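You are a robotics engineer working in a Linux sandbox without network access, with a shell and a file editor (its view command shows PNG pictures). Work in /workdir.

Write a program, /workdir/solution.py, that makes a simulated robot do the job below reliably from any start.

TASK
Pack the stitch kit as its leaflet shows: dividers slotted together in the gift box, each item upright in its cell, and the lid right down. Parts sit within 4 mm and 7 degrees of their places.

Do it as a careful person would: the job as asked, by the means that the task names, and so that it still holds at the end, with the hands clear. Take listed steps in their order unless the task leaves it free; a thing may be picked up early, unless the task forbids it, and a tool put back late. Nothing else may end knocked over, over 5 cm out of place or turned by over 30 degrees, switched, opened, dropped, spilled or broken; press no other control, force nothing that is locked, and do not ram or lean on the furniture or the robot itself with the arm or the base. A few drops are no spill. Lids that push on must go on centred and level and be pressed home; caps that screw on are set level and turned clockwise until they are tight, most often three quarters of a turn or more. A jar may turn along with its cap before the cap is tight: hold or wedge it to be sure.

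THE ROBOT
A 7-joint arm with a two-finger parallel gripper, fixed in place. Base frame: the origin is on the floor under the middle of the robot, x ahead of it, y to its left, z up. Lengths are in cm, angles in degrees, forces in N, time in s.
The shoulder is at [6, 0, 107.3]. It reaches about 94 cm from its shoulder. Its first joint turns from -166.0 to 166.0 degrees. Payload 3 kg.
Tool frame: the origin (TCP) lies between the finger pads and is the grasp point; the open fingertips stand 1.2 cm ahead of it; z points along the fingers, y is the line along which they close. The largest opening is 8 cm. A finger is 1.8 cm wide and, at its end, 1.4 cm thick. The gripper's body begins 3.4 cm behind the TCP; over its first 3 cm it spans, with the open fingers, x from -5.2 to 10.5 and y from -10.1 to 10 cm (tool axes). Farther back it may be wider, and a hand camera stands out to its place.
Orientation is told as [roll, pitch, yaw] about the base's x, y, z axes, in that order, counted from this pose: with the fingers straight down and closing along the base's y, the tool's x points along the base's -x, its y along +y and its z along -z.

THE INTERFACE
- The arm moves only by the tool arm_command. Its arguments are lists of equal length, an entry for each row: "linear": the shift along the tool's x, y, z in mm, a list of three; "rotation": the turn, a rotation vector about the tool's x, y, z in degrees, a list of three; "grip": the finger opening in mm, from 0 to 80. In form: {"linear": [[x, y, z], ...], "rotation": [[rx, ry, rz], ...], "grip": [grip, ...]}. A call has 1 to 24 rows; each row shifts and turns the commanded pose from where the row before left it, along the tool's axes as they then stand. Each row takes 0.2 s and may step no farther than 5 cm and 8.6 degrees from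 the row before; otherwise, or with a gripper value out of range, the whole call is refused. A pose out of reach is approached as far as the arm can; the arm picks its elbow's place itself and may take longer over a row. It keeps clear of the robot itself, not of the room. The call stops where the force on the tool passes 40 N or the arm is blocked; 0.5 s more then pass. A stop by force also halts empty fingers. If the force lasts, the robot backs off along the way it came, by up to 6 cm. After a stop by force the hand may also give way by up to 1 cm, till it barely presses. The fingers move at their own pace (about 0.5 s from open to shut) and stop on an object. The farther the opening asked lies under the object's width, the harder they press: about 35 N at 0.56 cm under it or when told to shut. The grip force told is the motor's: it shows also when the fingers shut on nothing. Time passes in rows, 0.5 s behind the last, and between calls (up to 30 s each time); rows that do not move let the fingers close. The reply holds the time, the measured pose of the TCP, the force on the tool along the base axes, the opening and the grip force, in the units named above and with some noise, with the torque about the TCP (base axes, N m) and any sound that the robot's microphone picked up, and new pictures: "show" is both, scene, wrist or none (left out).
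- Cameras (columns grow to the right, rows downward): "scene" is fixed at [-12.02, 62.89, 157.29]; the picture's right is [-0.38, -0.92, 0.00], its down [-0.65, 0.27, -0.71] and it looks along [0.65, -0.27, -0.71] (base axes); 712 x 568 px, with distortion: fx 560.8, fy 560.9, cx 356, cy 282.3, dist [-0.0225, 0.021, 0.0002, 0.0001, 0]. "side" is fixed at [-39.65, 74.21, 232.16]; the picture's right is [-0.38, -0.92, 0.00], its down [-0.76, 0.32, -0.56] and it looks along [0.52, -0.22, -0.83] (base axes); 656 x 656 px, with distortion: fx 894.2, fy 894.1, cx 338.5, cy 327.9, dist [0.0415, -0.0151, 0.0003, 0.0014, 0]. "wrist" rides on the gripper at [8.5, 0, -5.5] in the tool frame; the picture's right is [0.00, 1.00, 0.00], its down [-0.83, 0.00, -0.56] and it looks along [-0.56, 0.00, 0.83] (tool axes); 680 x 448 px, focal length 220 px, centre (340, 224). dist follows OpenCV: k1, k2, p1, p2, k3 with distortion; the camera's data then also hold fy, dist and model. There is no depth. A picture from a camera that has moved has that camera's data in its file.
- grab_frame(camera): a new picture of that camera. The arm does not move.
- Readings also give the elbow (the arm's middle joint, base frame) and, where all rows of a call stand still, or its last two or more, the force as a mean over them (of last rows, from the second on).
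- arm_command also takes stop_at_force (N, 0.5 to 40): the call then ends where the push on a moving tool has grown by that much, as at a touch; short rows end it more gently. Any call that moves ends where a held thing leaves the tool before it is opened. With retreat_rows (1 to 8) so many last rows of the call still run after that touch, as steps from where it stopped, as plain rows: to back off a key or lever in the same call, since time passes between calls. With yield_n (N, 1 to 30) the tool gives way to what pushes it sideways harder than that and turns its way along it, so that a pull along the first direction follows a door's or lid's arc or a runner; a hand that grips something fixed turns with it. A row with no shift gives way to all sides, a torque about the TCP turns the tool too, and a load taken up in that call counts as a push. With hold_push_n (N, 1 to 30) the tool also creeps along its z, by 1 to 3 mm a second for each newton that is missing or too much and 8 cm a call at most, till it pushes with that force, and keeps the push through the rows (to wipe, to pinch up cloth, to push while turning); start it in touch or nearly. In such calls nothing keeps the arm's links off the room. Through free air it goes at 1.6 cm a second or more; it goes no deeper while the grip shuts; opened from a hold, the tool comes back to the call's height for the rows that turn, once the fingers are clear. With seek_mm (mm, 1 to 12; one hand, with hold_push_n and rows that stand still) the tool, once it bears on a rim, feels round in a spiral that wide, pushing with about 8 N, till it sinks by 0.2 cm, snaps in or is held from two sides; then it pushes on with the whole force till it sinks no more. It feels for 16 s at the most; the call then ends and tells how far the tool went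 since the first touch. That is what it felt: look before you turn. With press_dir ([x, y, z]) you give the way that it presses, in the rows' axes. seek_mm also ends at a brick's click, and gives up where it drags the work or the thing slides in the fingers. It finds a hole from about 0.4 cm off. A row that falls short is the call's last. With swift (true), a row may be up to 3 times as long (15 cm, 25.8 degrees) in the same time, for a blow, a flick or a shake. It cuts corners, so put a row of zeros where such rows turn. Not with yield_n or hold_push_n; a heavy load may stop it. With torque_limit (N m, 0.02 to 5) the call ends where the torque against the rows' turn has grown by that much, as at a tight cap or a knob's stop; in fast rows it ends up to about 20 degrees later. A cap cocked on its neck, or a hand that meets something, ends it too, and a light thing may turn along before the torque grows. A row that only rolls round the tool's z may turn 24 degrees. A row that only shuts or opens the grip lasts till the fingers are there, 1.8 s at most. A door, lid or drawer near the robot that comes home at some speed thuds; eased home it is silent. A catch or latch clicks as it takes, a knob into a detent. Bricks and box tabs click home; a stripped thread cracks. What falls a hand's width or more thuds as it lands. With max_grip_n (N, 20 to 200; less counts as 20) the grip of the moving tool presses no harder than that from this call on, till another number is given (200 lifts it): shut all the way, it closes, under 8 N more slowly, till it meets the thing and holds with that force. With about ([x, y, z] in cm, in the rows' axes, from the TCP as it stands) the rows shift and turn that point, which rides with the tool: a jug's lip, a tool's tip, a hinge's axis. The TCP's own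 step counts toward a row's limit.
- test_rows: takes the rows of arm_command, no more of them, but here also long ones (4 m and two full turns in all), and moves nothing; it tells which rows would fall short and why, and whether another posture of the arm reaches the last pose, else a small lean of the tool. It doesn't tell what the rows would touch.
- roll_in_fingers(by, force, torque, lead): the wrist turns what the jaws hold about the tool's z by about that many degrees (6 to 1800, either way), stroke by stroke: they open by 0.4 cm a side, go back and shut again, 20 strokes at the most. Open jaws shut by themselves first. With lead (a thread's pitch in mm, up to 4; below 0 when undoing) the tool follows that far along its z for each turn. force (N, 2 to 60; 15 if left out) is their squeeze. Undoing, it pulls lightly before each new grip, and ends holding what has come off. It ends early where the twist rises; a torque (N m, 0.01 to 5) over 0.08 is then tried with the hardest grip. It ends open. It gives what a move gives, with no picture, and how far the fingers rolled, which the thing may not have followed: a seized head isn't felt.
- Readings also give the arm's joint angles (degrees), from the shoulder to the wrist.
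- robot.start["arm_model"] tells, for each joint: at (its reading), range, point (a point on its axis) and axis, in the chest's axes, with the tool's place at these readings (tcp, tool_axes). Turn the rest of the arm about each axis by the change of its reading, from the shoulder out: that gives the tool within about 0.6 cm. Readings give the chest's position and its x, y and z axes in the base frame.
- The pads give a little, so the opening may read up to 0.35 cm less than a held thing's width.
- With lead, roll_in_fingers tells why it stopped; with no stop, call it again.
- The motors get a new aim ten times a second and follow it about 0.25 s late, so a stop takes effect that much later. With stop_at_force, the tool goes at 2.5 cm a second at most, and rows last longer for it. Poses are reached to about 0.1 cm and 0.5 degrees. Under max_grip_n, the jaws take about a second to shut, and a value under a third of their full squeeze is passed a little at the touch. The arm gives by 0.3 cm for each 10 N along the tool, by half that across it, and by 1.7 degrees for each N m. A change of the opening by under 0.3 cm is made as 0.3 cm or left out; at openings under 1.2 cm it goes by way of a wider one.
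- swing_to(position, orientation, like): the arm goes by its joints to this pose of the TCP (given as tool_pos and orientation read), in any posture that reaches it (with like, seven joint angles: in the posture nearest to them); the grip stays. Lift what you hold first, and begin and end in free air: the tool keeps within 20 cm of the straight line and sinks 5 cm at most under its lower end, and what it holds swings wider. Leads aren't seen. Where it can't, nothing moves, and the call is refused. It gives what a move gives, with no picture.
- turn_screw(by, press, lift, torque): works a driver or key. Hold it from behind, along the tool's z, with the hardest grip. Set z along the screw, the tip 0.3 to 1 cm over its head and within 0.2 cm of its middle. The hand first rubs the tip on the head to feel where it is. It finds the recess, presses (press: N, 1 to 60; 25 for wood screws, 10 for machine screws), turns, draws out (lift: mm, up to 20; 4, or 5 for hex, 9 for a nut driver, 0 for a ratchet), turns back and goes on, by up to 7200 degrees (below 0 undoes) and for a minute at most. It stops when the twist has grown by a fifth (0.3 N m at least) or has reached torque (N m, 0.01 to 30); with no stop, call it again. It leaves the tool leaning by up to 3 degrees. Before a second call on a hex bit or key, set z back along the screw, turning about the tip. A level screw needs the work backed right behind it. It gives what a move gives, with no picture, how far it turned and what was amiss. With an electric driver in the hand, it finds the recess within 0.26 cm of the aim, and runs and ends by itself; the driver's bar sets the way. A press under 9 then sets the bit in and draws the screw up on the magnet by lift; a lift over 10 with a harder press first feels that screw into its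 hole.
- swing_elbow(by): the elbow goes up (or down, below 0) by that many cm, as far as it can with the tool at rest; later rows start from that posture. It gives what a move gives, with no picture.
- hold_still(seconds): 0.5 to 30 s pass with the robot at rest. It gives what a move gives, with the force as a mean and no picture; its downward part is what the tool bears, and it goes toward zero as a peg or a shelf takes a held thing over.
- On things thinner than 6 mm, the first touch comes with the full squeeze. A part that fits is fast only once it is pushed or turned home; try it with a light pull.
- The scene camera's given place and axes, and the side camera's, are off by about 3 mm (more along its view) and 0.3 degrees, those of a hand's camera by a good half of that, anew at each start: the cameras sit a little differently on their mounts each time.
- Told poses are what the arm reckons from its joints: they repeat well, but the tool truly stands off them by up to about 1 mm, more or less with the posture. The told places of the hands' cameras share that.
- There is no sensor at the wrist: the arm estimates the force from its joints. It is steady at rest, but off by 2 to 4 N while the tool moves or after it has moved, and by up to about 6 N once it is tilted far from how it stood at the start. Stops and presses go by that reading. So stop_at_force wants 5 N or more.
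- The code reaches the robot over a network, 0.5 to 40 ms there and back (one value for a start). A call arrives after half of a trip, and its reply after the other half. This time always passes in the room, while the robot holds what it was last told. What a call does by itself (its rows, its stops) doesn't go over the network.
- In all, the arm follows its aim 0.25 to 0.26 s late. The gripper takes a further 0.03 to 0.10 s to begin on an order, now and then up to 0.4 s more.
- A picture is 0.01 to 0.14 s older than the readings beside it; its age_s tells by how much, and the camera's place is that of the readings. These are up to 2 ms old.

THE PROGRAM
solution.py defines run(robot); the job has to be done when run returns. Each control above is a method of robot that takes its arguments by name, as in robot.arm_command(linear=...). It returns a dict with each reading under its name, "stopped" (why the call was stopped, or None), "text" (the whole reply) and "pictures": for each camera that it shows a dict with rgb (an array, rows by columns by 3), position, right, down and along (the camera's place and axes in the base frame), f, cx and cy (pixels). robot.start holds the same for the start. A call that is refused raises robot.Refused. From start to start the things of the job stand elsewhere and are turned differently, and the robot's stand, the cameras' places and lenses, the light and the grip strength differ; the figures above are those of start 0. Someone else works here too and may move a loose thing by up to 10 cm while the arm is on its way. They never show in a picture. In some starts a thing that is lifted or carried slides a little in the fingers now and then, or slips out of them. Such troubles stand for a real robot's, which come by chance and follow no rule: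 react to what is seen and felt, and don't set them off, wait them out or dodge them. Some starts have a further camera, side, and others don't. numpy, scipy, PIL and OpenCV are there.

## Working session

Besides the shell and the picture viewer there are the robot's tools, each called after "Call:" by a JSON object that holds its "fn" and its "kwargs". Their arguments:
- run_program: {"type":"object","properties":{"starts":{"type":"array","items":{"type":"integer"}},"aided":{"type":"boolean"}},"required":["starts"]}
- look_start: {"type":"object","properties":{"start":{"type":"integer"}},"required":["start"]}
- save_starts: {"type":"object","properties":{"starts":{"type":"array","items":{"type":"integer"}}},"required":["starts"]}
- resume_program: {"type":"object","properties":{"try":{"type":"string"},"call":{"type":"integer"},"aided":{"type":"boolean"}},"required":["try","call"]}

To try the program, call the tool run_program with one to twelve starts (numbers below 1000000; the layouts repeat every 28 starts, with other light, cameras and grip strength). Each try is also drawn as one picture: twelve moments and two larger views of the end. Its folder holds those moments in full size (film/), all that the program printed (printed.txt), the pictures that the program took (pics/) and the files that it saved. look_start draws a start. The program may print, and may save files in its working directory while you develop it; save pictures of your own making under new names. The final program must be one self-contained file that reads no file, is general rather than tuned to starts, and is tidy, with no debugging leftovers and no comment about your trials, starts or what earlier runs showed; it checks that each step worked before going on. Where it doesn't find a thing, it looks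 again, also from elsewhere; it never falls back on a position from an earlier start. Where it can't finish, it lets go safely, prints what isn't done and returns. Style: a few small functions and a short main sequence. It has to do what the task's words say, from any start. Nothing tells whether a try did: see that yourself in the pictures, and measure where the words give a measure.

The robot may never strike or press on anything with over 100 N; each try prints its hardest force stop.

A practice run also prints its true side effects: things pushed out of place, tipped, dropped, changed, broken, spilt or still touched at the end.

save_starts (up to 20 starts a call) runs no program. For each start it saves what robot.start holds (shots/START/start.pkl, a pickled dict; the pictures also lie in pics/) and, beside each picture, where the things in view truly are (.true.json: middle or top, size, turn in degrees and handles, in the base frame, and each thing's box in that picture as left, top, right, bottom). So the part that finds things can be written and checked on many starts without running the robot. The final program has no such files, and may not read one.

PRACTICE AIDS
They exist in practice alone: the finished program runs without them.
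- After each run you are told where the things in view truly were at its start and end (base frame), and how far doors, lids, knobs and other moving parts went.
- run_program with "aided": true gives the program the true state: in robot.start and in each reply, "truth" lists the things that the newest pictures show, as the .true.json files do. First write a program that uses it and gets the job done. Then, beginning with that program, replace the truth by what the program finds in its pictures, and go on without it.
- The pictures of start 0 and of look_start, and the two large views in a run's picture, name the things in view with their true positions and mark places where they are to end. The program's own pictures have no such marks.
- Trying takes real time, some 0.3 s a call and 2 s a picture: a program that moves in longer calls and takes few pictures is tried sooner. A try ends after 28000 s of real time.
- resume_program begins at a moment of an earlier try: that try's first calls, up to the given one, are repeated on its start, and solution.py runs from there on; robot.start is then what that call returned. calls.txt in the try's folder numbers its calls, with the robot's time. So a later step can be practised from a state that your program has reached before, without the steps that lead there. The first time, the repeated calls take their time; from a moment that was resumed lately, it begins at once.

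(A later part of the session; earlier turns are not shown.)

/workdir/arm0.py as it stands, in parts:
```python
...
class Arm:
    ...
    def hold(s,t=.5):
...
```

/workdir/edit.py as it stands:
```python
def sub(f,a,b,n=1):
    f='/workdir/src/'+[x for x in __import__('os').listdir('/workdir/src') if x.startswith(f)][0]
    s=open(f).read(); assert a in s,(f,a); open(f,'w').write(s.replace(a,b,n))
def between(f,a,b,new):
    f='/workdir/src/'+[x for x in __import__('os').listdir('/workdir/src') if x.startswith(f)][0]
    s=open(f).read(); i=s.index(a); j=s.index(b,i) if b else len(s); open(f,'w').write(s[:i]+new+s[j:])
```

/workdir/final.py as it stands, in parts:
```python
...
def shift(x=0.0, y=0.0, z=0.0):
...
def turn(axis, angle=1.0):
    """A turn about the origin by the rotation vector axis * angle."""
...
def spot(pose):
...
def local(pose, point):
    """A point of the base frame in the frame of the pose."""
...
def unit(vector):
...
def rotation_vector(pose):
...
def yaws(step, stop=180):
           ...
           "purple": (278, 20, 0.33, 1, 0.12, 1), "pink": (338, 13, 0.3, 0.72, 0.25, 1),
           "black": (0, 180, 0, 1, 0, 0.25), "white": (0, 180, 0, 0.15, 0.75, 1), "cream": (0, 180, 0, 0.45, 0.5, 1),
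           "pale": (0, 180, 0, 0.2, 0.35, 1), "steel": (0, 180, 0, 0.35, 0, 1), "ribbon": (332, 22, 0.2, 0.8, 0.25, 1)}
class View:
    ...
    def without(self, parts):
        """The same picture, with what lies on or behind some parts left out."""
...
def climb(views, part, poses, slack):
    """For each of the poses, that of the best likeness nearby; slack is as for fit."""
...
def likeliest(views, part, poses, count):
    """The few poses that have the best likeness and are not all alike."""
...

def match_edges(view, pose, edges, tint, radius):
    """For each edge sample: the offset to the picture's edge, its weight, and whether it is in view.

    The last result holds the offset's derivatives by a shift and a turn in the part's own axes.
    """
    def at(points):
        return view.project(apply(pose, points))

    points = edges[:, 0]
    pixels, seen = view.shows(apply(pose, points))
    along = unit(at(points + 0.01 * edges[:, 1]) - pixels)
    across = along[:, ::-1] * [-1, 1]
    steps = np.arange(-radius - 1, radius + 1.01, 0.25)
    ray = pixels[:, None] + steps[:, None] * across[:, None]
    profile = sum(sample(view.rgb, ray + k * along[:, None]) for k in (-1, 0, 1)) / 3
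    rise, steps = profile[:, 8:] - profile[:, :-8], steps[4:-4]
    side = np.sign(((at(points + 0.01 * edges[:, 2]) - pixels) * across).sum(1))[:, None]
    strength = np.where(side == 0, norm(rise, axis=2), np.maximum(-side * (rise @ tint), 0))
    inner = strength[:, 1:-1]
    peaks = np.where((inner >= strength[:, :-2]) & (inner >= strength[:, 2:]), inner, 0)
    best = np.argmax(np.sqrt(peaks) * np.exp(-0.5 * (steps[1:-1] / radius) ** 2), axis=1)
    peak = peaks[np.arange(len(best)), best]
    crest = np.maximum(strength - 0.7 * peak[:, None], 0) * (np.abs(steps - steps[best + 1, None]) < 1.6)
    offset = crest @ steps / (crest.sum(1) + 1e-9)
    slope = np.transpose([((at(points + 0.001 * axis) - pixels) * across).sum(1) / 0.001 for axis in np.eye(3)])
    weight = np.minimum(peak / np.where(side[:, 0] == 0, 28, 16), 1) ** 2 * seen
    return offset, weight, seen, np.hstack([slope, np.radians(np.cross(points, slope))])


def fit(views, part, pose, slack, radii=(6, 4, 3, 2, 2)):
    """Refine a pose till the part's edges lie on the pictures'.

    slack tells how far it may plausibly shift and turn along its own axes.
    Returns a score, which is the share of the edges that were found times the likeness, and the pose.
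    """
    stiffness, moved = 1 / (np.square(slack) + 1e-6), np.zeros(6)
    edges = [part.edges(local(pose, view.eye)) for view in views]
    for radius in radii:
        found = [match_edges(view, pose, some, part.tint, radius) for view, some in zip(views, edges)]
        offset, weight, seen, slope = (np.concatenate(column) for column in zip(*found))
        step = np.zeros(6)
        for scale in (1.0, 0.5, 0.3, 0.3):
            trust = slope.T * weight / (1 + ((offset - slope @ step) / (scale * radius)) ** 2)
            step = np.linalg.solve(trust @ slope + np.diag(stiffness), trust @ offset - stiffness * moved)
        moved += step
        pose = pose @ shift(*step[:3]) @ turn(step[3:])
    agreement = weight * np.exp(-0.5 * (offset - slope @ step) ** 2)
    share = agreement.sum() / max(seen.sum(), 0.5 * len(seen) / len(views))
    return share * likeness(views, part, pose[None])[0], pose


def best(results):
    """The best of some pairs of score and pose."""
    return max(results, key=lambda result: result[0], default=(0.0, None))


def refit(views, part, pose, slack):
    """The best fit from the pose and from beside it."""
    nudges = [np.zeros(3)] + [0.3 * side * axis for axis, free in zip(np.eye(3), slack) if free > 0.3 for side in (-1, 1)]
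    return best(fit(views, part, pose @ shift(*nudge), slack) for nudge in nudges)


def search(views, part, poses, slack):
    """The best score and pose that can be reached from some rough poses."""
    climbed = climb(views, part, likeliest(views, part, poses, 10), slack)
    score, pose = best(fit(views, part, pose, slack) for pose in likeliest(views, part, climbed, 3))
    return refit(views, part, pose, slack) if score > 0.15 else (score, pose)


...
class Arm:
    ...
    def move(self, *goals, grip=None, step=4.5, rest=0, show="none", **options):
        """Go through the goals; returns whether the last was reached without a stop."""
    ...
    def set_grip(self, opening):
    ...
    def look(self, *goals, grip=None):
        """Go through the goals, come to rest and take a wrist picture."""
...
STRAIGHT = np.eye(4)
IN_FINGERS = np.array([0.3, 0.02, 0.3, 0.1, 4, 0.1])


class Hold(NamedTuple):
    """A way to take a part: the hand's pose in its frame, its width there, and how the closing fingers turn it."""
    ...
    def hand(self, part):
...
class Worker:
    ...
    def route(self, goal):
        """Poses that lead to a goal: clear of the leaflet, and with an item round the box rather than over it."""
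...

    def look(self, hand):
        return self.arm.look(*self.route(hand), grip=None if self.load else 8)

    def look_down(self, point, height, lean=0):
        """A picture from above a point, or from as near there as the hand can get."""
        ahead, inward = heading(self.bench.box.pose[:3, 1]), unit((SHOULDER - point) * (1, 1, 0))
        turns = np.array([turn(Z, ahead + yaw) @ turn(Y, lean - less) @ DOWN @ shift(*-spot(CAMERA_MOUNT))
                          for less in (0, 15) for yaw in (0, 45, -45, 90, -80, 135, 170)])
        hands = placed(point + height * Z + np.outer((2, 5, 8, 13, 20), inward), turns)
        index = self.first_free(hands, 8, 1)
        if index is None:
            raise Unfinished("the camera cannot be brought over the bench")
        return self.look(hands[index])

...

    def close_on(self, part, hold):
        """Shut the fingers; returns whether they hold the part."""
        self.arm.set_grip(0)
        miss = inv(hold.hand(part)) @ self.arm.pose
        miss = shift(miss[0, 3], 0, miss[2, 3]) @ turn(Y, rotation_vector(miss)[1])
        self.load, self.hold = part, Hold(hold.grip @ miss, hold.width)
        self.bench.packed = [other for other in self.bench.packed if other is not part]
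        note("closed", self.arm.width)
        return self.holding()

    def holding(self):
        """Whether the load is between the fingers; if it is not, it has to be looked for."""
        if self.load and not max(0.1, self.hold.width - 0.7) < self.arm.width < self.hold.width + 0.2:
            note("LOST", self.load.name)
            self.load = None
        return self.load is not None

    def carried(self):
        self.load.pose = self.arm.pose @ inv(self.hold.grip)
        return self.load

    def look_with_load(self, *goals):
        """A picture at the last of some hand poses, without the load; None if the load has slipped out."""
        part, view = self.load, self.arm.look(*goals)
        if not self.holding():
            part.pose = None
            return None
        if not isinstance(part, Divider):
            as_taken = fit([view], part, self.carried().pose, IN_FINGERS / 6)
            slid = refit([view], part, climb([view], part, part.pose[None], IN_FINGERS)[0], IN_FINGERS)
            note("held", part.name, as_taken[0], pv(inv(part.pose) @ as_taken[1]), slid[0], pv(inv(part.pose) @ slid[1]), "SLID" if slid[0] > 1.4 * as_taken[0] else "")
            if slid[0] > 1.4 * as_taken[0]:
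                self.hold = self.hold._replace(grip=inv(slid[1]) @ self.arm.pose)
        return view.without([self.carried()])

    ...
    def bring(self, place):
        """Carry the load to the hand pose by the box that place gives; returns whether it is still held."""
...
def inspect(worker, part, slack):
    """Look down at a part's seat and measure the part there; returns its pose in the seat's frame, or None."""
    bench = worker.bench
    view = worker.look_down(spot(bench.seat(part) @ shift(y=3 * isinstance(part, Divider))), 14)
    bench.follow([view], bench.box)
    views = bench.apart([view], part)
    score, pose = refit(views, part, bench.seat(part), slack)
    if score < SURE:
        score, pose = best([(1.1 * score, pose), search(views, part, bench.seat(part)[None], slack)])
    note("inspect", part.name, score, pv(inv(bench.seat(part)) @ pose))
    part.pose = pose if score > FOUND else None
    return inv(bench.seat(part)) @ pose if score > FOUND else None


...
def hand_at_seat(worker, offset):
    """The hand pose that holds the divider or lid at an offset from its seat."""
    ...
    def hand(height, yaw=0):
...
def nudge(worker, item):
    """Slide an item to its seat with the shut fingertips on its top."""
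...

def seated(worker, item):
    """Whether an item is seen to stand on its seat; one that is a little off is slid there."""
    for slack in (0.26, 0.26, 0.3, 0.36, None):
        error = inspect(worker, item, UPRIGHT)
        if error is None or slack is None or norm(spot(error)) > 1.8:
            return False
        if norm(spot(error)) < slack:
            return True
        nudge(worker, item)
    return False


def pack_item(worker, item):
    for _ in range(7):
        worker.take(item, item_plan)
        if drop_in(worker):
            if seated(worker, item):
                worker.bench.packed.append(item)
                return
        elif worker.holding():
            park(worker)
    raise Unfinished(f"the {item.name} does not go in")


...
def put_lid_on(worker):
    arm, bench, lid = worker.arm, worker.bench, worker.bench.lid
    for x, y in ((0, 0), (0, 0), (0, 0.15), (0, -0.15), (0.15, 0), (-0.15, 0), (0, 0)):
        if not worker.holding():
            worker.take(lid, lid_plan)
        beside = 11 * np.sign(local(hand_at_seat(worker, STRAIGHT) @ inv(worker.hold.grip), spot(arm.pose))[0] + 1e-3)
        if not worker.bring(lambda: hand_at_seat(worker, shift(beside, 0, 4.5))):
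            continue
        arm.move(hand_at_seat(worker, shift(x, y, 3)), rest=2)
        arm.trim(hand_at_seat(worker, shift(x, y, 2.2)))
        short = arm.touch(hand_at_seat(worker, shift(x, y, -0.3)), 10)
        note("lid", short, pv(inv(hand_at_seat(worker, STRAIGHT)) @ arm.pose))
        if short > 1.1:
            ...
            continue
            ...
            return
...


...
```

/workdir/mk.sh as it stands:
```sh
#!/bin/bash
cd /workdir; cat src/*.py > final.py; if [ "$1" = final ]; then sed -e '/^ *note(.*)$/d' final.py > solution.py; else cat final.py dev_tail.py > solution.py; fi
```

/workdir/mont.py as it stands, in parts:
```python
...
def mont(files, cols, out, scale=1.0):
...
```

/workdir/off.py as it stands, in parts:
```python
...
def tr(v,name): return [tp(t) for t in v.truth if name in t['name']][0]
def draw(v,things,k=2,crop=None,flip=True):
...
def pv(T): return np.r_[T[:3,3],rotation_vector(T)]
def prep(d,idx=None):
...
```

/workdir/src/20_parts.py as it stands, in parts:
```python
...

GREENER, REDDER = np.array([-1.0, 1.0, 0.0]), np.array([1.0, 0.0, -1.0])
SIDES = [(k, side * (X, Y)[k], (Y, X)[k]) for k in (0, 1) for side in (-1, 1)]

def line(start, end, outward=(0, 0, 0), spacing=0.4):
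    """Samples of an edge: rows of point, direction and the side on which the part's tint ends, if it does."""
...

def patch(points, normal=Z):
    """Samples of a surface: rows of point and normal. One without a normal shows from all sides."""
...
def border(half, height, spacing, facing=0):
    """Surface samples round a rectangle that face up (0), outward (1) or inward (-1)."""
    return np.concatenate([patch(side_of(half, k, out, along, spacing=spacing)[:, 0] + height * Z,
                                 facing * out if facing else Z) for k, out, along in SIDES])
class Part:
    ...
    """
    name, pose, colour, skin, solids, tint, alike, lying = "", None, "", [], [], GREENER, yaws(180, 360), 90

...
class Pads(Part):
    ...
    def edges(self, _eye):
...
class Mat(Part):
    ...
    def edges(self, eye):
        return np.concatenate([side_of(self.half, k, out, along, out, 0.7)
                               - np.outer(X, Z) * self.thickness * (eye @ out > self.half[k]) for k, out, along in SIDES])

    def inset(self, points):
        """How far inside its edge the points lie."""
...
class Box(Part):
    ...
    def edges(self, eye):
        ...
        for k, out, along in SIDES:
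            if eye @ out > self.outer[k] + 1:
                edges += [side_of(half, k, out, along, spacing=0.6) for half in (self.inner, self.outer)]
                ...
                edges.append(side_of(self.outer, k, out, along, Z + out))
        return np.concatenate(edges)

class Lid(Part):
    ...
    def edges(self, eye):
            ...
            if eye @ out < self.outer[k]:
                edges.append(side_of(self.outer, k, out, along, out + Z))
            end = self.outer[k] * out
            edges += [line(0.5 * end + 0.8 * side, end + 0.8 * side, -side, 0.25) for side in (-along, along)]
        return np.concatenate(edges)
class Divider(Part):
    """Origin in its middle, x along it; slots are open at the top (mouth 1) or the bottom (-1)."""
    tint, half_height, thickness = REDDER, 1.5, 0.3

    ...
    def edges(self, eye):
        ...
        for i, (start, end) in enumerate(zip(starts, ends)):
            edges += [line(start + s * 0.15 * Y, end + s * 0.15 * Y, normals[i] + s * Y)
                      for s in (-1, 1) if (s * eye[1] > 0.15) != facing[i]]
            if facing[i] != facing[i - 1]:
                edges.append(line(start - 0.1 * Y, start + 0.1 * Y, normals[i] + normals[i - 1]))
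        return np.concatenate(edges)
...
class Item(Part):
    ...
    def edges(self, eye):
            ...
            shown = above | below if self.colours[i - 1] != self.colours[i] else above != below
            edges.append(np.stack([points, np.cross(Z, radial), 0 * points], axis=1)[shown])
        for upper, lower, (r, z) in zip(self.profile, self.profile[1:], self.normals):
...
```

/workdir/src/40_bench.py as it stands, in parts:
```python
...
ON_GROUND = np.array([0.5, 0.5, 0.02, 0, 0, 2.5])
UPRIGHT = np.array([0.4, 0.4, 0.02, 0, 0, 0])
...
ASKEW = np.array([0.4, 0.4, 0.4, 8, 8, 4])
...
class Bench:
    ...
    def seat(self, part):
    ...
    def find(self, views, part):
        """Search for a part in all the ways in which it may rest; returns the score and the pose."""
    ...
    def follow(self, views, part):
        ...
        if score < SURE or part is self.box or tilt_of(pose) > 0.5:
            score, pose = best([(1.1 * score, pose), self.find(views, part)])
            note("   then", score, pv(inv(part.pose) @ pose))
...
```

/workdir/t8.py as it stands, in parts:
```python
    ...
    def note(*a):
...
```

View /workdir/v/a.png

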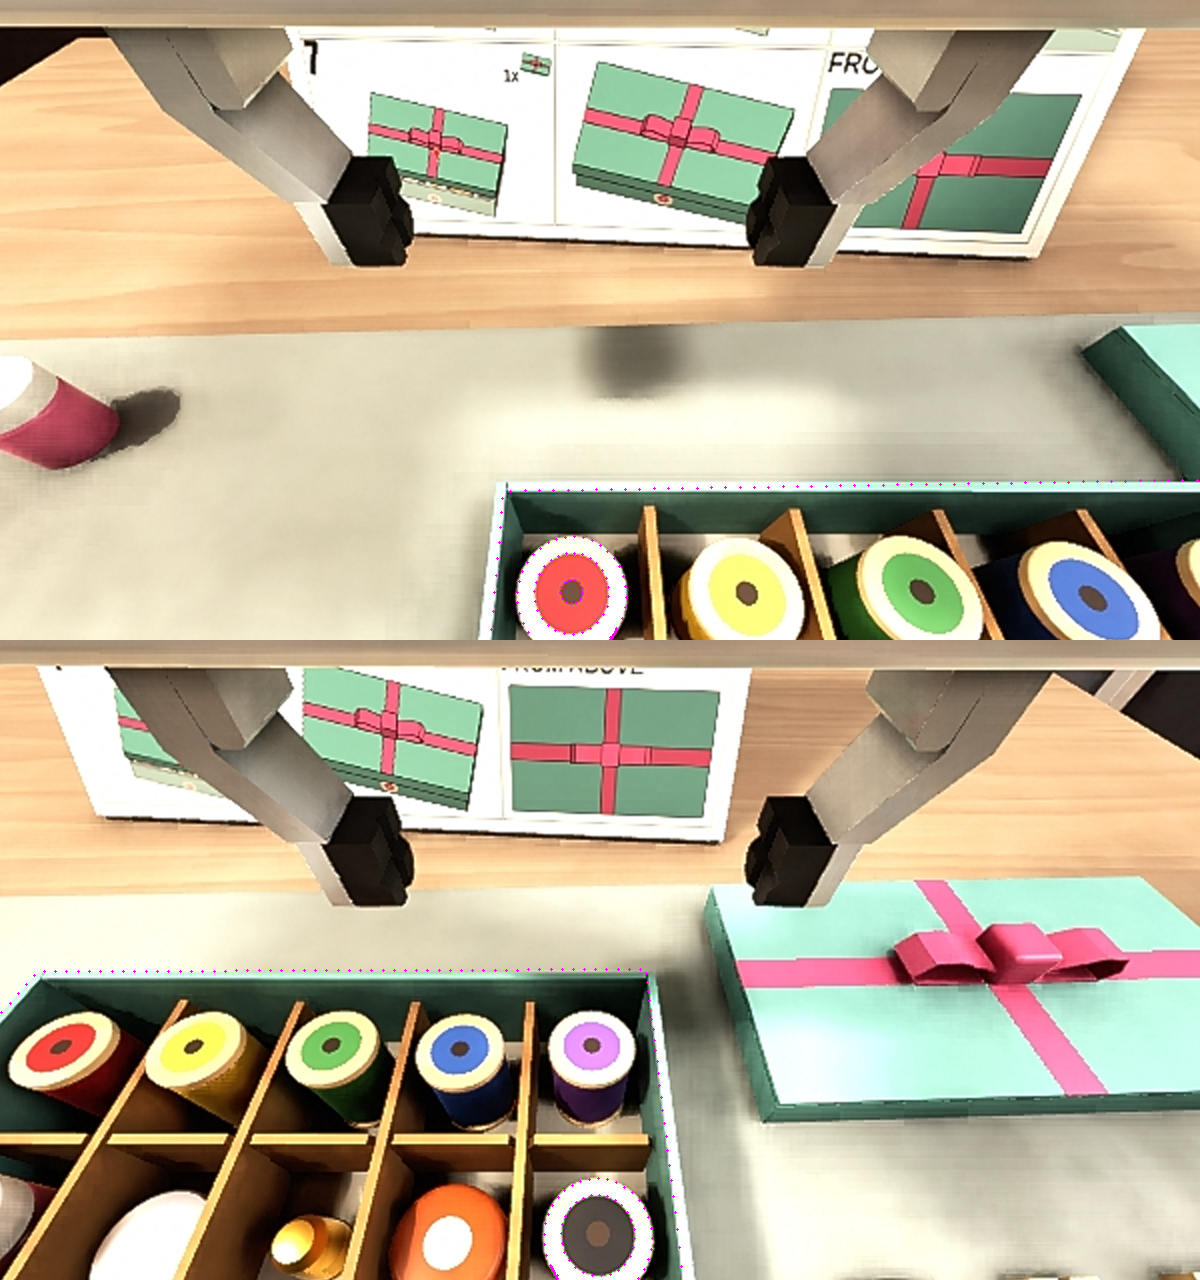

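```bash
cd /workdir && export OMP_NUM_THREADS=1 OPENBLAS_NUM_THREADS=1 && cat > t13.py <<'E'
"""box fit consistency over logged pictures"""
from off import *
import multiprocessing as mp,glob,os
def one(d):
    V,T,views,b=prep(d); rng=np.random.default_rng(0); E=[]
    for c,v in V.items():
        if c<10 or not any('box' in t['name'] for t in v.truth): continue
        tb=tr(v,'box')@shift(z=2.3)
        if abs(local(tb,spot(v.tool))[0])>11 or abs(local(tb,spot(v.tool))[1])>12 or v.width>2 and v.width<2.3: continue
        s,q=refit([v],b.box,tb@shift(*rng.normal(size=2)*.15)@turn(Z,rng.normal()*.4),ON_GROUND)
        E.append([c,s,*pv(inv(tb)@q)[[0,1,5]],tb[0,3]*100+tb[1,3]])
    E=np.array(E); R=E[:,2:5].copy()
    for k in set(E[:,5]): m=E[:,5]==k; R[m]-=np.median(R[m],0)
    return f"{d} n{len(E)} score {np.percentile(E[:,1],[0,10,50])} bias {np.median(E[:,2:5],0)} rms {np.sqrt((R**2).mean(0))} max {np.abs(R).max(0)} worst {E[np.abs(R/[1,1,6]).max(1).argmax(),0]:.0f}"
if __name__=='__main__':
    ds=sorted(sum([[os.path.basename(x) for x in glob.glob(f'runs/{a}*')] for a in sys.argv[1:]],[]))
    with mp.Pool(2) as P: print('\n'.join(P.map(one,ds,1)))
E
python3 t13.py 009_ 010_ 011_
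python3 - <<'E'
from edit import *
sub('20','GREENER, REDDER = np.array([-1.0, 1.0, 0.0]), np.array([1.0, 0.0, -1.0])','GREENER, REDDER, BRIGHTER, ANY = np.array([(-1, 1, 0), (1, 0, -1), (0.25, 0.25, 0.25), (0, 0, 0)])')
between('20','def line(','def patch(','''def line(start, end, tint=ANY, outward=Z, spacing=0.4):
    """Samples of an edge: rows of point, direction, the tint that ends there, and the side towards which it ends."""
    start, end = np.array(start, float), np.array(end, float)
    count = max(3, int(norm(end - start) / spacing))
    points = start + np.outer((np.arange(count) + 0.5) / count, end - start)
    return np.stack(np.broadcast_arrays(points, unit(end - start), tint, outward), axis=1)


def side_of(half, k, out, along, height=0):
    """The ends of one of the SIDES of a rectangle."""
    middle, run = half[k] * out + height * Z, half[1 - k] * along
    return middle - run, middle + run


''')
sub('20','patch(side_of(half, k, out, along, spacing=spacing)[:, 0] + height * Z,','patch(line(*side_of(half, k, out, along, height), spacing=spacing)[:, 0],')
sub('20','name, pose, colour, skin, solids, tint, alike, lying = "", None, "", [], [], GREENER, yaws(180, 360), 90','name, pose, colour, skin, solids, alike, lying = "", None, "", [], [], yaws(180, 360), 90')
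between('20','        return np.concatenate([side_of(self.half','    def inset','''        return np.concatenate([line(*side_of(self.half, k, out, along, -self.thickness * (eye @ out > self.half[k])),
                                    GREENER, out, 0.7) for k, out, along in SIDES])

''')
between('20','            if eye @ out > self.outer[k] + 1:','        return np.concatenate(edges)','''            inner, outer = (side_of(half, k, out, along) for half in (self.inner, self.outer))
            if eye @ out > self.outer[k] + 1:
                edges += [line(*inner, spacing=0.6), line(*outer, BRIGHTER, out - Z, 0.6)]
            elif eye @ out > self.inner[k] + 0.15:
                edges.append(line(*inner, GREENER, Z - out))
            elif eye @ out > self.inner[k] - 1:
                edges.append(line(*outer, GREENER, Z + out))
            else:
                edges += [line(*outer, GREENER, Z + out, 0.6), line(*inner, BRIGHTER, -out - Z, 0.6)]
''')
sub('20','edges.append(side_of(self.outer, k, out, along, out + Z))','edges.append(line(*side_of(self.outer, k, out, along), GREENER, out + Z))')
sub('20','end + 0.8 * side, -side, 0.25)','end + 0.8 * side, GREENER, -side, 0.25)')
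sub('20','tint, half_height, thickness = REDDER, 1.5, 0.3','thickness = 0.3')
sub('20','end + s * 0.15 * Y, normals[i] + s * Y)','end + s * 0.15 * Y, REDDER, normals[i] + s * Y)')
sub('20','start + 0.1 * Y, normals[i] + normals[i - 1])','start + 0.1 * Y, REDDER, normals[i] + normals[i - 1])')
sub('20','np.cross(Z, radial), 0 * points], axis=1)','np.cross(Z, radial), 0 * points, radial], axis=1)')
sub('30','def match_edges(view, pose, edges, tint, radius)','def match_edges(view, pose, edges, radius)')
sub('30','    points = edges[:, 0]\n','    points, directions, tints, outward = edges.swapaxes(0, 1)\n')
sub('30','0.01 * edges[:, 1]','0.01 * directions')
between('30','    side = np.sign(((at','    inner = strength','''    side, tinted = np.sign(((at(points + 0.01 * outward) - pixels) * across).sum(1))[:, None], tints.any(1)
    strength = np.where(tinted[:, None], np.maximum(-side * (rise * tints[:, None]).sum(2), 0), norm(rise, axis=2))
''')
sub('30','np.where(side[:, 0] == 0, 28, 16)','np.where(tinted, 16, 28)')
sub('30','some, part.tint, radius)','some, radius)')
sub('30','"cream": (0, 180, 0, 0.45, 0.5, 1)','"cream": (0, 180, 0, 0.6, 0.2, 1)')
E
./mk.sh; python3 t13.py 009_ 010_ 011_
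```

```text
multiprocessing.pool.RemoteTraceback: 
"""
Traceback (most recent call last):
  File "/workdir/t13.py", line 12, in one
    E=np.array(E); R=E[:,2:5].copy()
                     ~^^^^^^^
IndexError: too many indices for array: array is 1-dimensional, but 2 were indexed
"""

The above exception was the direct cause of the following exception:

Traceback (most recent call last):
  File "/workdir/t13.py", line 17, in <module>
    with mp.Pool(2) as P: print('\n'.join(P.map(one,ds,1)))
                                          ~~~~~^^^^^^^^^^
IndexError: too many indices for array: array is 1-dimensional, but 2 were indexed
multiprocessing.pool.RemoteTraceback: 
"""
Traceback (most recent call last):
  File "/workdir/t13.py", line 12, in one
    E=np.array(E); R=E[:,2:5].copy()
                     ~^^^^^^^
IndexError: too many indices for array: array is 1-dimensional, but 2 were indexed
"""

The above exception was the direct cause of the following exception:

Traceback (most recent call last):
  File "/workdir/t13.py", line 17, in <module>
    with mp.Pool(2) as P: print('\n'.join(P.map(one,ds,1)))
                                          ~~~~~^^^^^^^^^^
IndexError: too many indices for array: array is 1-dimensional, but 2 were indexed
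```

```bash
cd /workdir && export OMP_NUM_THREADS=1 OPENBLAS_NUM_THREADS=1 && sed -i 's/    E=np.array(E); R/    if not E: return d\n&/' t13.py && cp runs/011_start2/solution.py /tmp/old_solution.py 2>/dev/null; ls runs/011_start2; mkdir -p /tmp/o && cp *.py /tmp/o && cp /tmp/old_solution.py /tmp/o/solution.py && ln -sfn /workdir/runs /tmp/o/runs && (cd /tmp/o && python3 t13.py 009_ 010_ 011_); python3 t13.py 009_ 010_ 011_
```

```text
calls.txt
film
film.png
log.pkl
notes.txt
pics
printed.txt
solution.py
009_start2 n35 score [0.58 0.62 0.74] bias [0.   0.01 0.54] rms [0.02 0.03 0.05] max [0.04 0.11 0.26] worst 58
009_start3 n41 score [0.49 0.53 0.68] bias [0.01 0.04 0.05] rms [0.03 0.01 0.04] max [0.13 0.03 0.09] worst 14
010_start4 n16 score [0.63 0.66 0.74] bias [ 0.08 -0.05 -0.08] rms [0.1  0.02 0.05] max [0.38 0.03 0.1 ] worst 22
010_start5
010_start7 n41 score [0.47 0.58 0.72] bias [ 0.06 -0.02 -0.02] rms [0.07 0.03 0.06] max [0.34 0.08 0.21] worst 37
010_start8 n15 score [0.59 0.66 0.74] bias [0.05 0.07 0.04] rms [0.02 0.04 0.1 ] max [0.05 0.09 0.29] worst 16
011_start2 n38 score [0.53 0.62 0.72] bias [-0.    0.08 -0.23] rms [0.04 0.03 0.07] max [0.14 0.05 0.37] worst 15
011_start3 n38 score [0.43 0.54 0.66] bias [-0.01 -0.07 -0.22] rms [0.03 0.02 0.06] max [0.12 0.08 0.34] worst 15
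011_start4 n25 score [0.6  0.66 0.72] bias [ 0.09 -0.03 -0.13] rms [0.04 0.02 0.14] max [0.08 0.05 0.31] worst 125
011_start5 n41 score [0.45 0.57 0.7 ] bias [0.03 0.05 0.38] rms [0.1  0.04 0.11] max [0.31 0.18 0.37] worst 62
009_start2 n35 score [0.6  0.64 0.75] bias [0.   0.01 0.55] rms [0.02 0.03 0.05] max [0.04 0.11 0.26] worst 58
009_start3 n41 score [0.48 0.54 0.67] bias [0.02 0.04 0.05] rms [0.03 0.01 0.04] max [0.13 0.03 0.1 ] worst 14
010_start4 n16 score [0.67 0.69 0.77] bias [ 0.09 -0.05 -0.1 ] rms [0.03 0.02 0.05] max [0.07 0.03 0.14] worst 22
010_start5
010_start7 n41 score [0.5  0.64 0.74] bias [ 0.06 -0.02 -0.01] rms [0.06 0.03 0.05] max [0.35 0.07 0.19] worst 37
010_start8 n15 score [0.62 0.68 0.76] bias [0.05 0.06 0.04] rms [0.02 0.03 0.09] max [0.05 0.09 0.26] worst 16
011_start2 n38 score [0.55 0.66 0.74] bias [ 0.    0.08 -0.23] rms [0.04 0.02 0.07] max [0.13 0.05 0.37] worst 15
011_start3 n38 score [0.44 0.55 0.64] bias [ 0.01 -0.07 -0.23] rms [0.03 0.02 0.06] max [0.12 0.08 0.36] worst 15
011_start4 n25 score [0.64 0.7  0.75] bias [ 0.09 -0.04 -0.11] rms [0.05 0.02 0.14] max [0.12 0.04 0.29] worst 15
011_start5 n41 score [0.49 0.63 0.72] bias [0.04 0.03 0.39] rms [0.08 0.03 0.07] max [0.3  0.07 0.22] worst 62
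```

```bash
cd /workdir && export OMP_NUM_THREADS=1 OPENBLAS_NUM_THREADS=1 && cat > t12.py <<'E'
from off import *
ims=[]
for d,c in (('010_start7',37),('011_start5',62)):
    V,T,views,b=prep(d)
    v=V[c]; tb=tr(v,'box')@shift(z=2.3); print(local(tb,v.eye),v.width)
    for dx in (-.3,0,.3):
        s,q=fit([v],b.box,tb@shift(dx),ON_GROUND); print(s,pv(inv(tb)@q))
    ims+=[draw(v,[(b.box,tb)],2)[60:700,:]]
mont(ims,1,'v/a.png')
E
python3 t12.py
```

```text
[-8.29 -0.13  6.35] 0.24
0.7369155517642781 [-0.3  -0.1  -0.04  0.   -0.    0.1 ]
0.7478346937507292 [ 0.   -0.1  -0.05  0.   -0.    0.09]
0.748389117413648 [ 0.3  -0.1  -0.04  0.   -0.    0.1 ]
[-9.26 -1.94 11.38] 7.96
0.4510427272342756 [-0.35  0.07  0.    0.    0.    0.03]
0.5809437834953808 [ 0.06  0.06  0.01  0.   -0.    0.03]
0.589996049609598 [ 0.33  0.07 -0.   -0.    0.    0.04]
```

View /workdir/v/a.png

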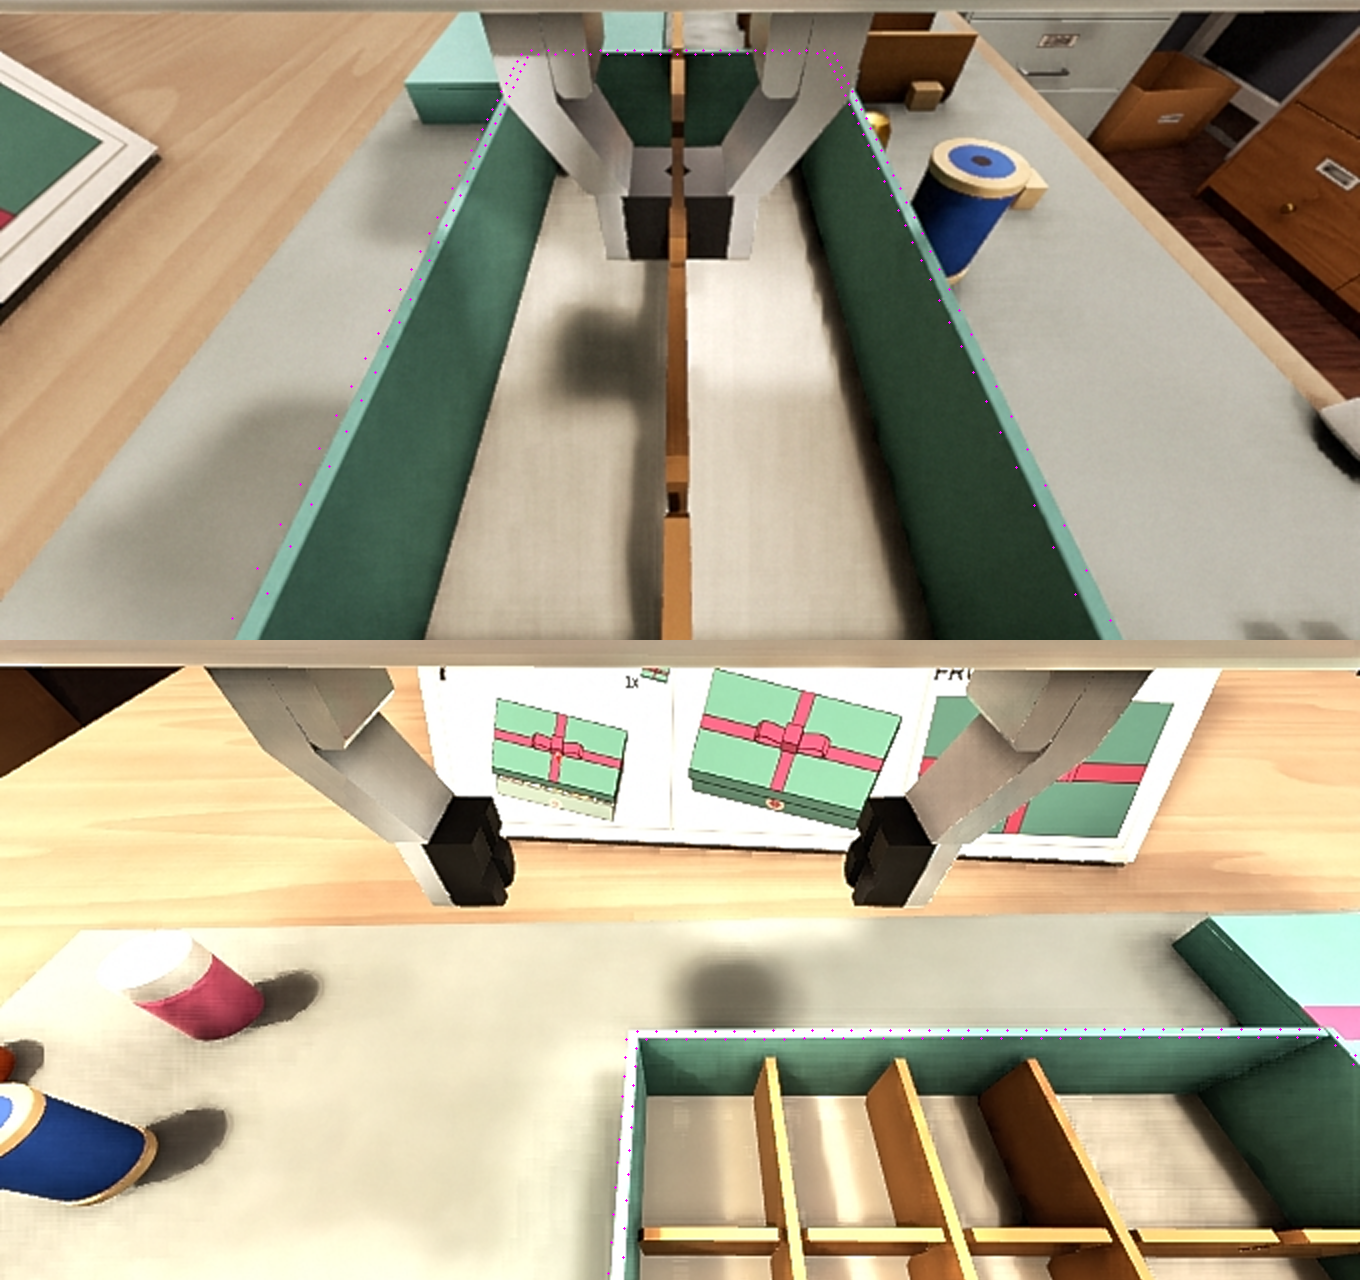

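```bash
cd /workdir && export OMP_NUM_THREADS=1 OPENBLAS_NUM_THREADS=1 && python3 - <<'E'
from edit import *
between('20','            elif eye @ out > self.inner[k] - 1:','        return np.concatenate(edges)','''            else:
                edges += [line(*outer, GREENER + 0.3 * BRIGHTER, Z + out, 0.6), line(*inner, BRIGHTER, -out - Z, 0.6)]
''')
between('30','def refit(','def search(','''def best(results, edge=1.0):
    """The best of some pairs of score and pose; the others must beat the first by a factor."""
    first, *others = results
    other = max(others, key=lambda result: result[0], default=first)
    return other if other[0] > edge * first[0] else first


def refit(views, part, pose, slack):
    """The fit from the pose, or a clearly better one from beside it."""
    nudges = [0.3 * side * axis for axis, free in zip(np.eye(3), slack) if free > 0.3 for side in (-1, 1)]
    return best((fit(views, part, pose @ shift(*nudge), slack) for nudge in [0 * X, *nudges]), 1.06)


''')
between('30','def best(results):','def best(results, edge','')
sub('30','best(fit(views, part, pose, slack) for pose in likeliest(views, part, climbed, 3))','best([(0.0, None), *(fit(views, part, pose, slack) for pose in likeliest(views, part, climbed, 3))])')
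sub('40','best([(1.1 * score, pose), self.find(views, part)])','best([(score, pose), self.find(views, part)], 1.15)')
sub('70','best([(1.1 * score, pose), search(views, part, bench.seat(part)[None], slack)])','best([(score, pose), search(views, part, bench.seat(part)[None], slack)], 1.15)')
E
./mk.sh; python3 t13.py 009_ 010_ 011_
```

```text
009_start2 n35 score [0.56 0.64 0.75] bias [0.01 0.01 0.54] rms [0.02 0.03 0.05] max [0.05 0.1  0.25] worst 58
009_start3 n41 score [0.51 0.56 0.7 ] bias [0.02 0.04 0.04] rms [0.01 0.02 0.03] max [0.03 0.03 0.09] worst 159
010_start4 n16 score [0.65 0.71 0.78] bias [ 0.09 -0.05 -0.08] rms [0.03 0.02 0.05] max [0.07 0.03 0.12] worst 22
010_start5
010_start7 n41 score [0.48 0.62 0.73] bias [ 0.05 -0.01 -0.01] rms [0.03 0.03 0.06] max [0.13 0.07 0.18] worst 43
010_start8 n15 score [0.56 0.69 0.79] bias [0.05 0.06 0.05] rms [0.03 0.03 0.09] max [0.06 0.09 0.3 ] worst 16
011_start2 n38 score [0.57 0.64 0.74] bias [ 0.01  0.08 -0.24] rms [0.02 0.03 0.07] max [0.05 0.08 0.37] worst 124
011_start3 n38 score [0.47 0.55 0.68] bias [ 0.02 -0.07 -0.22] rms [0.02 0.02 0.06] max [0.04 0.08 0.34] worst 158
011_start4 n25 score [0.62 0.7  0.78] bias [ 0.09 -0.04 -0.11] rms [0.03 0.02 0.14] max [0.07 0.05 0.28] worst 125
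011_start5 n41 score [0.56 0.61 0.73] bias [0.05 0.04 0.38] rms [0.02 0.03 0.07] max [0.1  0.07 0.23] worst 143
```

```bash
cd /workdir && export OMP_NUM_THREADS=1 OPENBLAS_NUM_THREADS=1 && python3 - <<'E'
from edit import *
between('60','    def look(self, hand):','    def look_down','''    def look(self, hand):
        view = self.arm.look(*self.route(hand), grip=None if self.load else 8)
        return view.without([self.carried()] if self.holding() else [])

''')
between('60','    def holding(self):','    def carried','''    def holding(self):
        """Whether the load is between the fingers; if it is not, it has to be looked for."""
        if self.load and not max(0.1, self.hold.width - 0.7) < self.arm.width < self.hold.width + 0.2:
            note("LOST", self.load.name)
            self.load.pose = self.load = None
        return self.load is not None

''')
between('60','    def close_on(','    def holding','''    def close_on(self, part, hold):
        """Shut the fingers; returns whether they hold the part."""
        self.arm.set_grip(0)
        miss, pose = inv(hold.hand(part)) @ self.arm.pose, part.pose
        miss = shift(miss[0, 3], 0, miss[2, 3]) @ turn(Y, rotation_vector(miss)[1])
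        self.load, self.hold = part, Hold(hold.grip @ miss, hold.width)
        self.bench.packed = [other for other in self.bench.packed if other is not part]
        note("closed", self.arm.width)
        held, part.pose = self.holding(), pose
        return held

''')
between('60','        if not self.holding():\n            part.pose = None','        return view.without([self.carried()])','''        if not self.holding():
            return None
        if not isinstance(part, Divider):
            slack, edge = (ASKEW, 1) if part is self.bench.lid else (IN_FINGERS, 1.4)
            as_taken = fit([view], part, self.carried().pose, STEADY)
            slid = refit([view], part, climb([view], part, part.pose[None], slack)[0], slack)
            note("held", part.name, as_taken[0], slid[0], pv(inv(part.pose) @ slid[1]), "SLID" if slid[0] > edge * as_taken[0] else "")
            if slid[0] > edge * as_taken[0]:
                self.hold = self.hold._replace(grip=inv(slid[1]) @ self.arm.pose)
''')
sub('60','IN_FINGERS = np.array([0.3, 0.02, 0.3, 0.1, 4, 0.1])','IN_FINGERS = np.array([0.3, 0.02, 0.3, 0.1, 4, 0.1])\nSTEADY = IN_FINGERS / 6')
between('70','        beside = 11','        arm.move(hand_at_seat(worker, shift(x, y, 3))','''        if not worker.bring(lambda: shift(*-15 * bench.box.pose[:3, 1]) @ hand_at_seat(worker, shift(z=3.5))):
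            continue
''')
between('70','def seated(','def pack_item','''def seated(worker, item):
    """Whether an item is seen to stand in its cell; one that is off its seat is slid there."""
    for slack in (0.28, 0.28, 0.32, 1.8):
        error = inspect(worker, item, UPRIGHT)
        if error is None or norm(spot(error)) > 1.8:
            return False
        if norm(spot(error)) < slack:
            return True
        nudge(worker, item)
    return False


''')
E
./mk.sh; grep -n 'take lid' runs/011_start{2,3,5}/notes.txt
```

```text
runs/011_start2/notes.txt:224:[207] take lid 0.16 [ 0.    0.    1.45  0.   -0.    0.  ] [  83.14   24.78   78.25 -159.87   64.86   -4.54]
runs/011_start3/notes.txt:231:[214] take lid -0.06 [ 0.    0.    1.45  0.   -0.    0.  ] [ 76.25  31.86  78.15 166.31 -68.87  -0.  ]
runs/011_start5/notes.txt:255:[234] take lid -0.01 [ 0.    0.    1.45  0.   -0.    0.  ] [  79.84   28.33   78.3  -162.99   67.17   -2.35]
```

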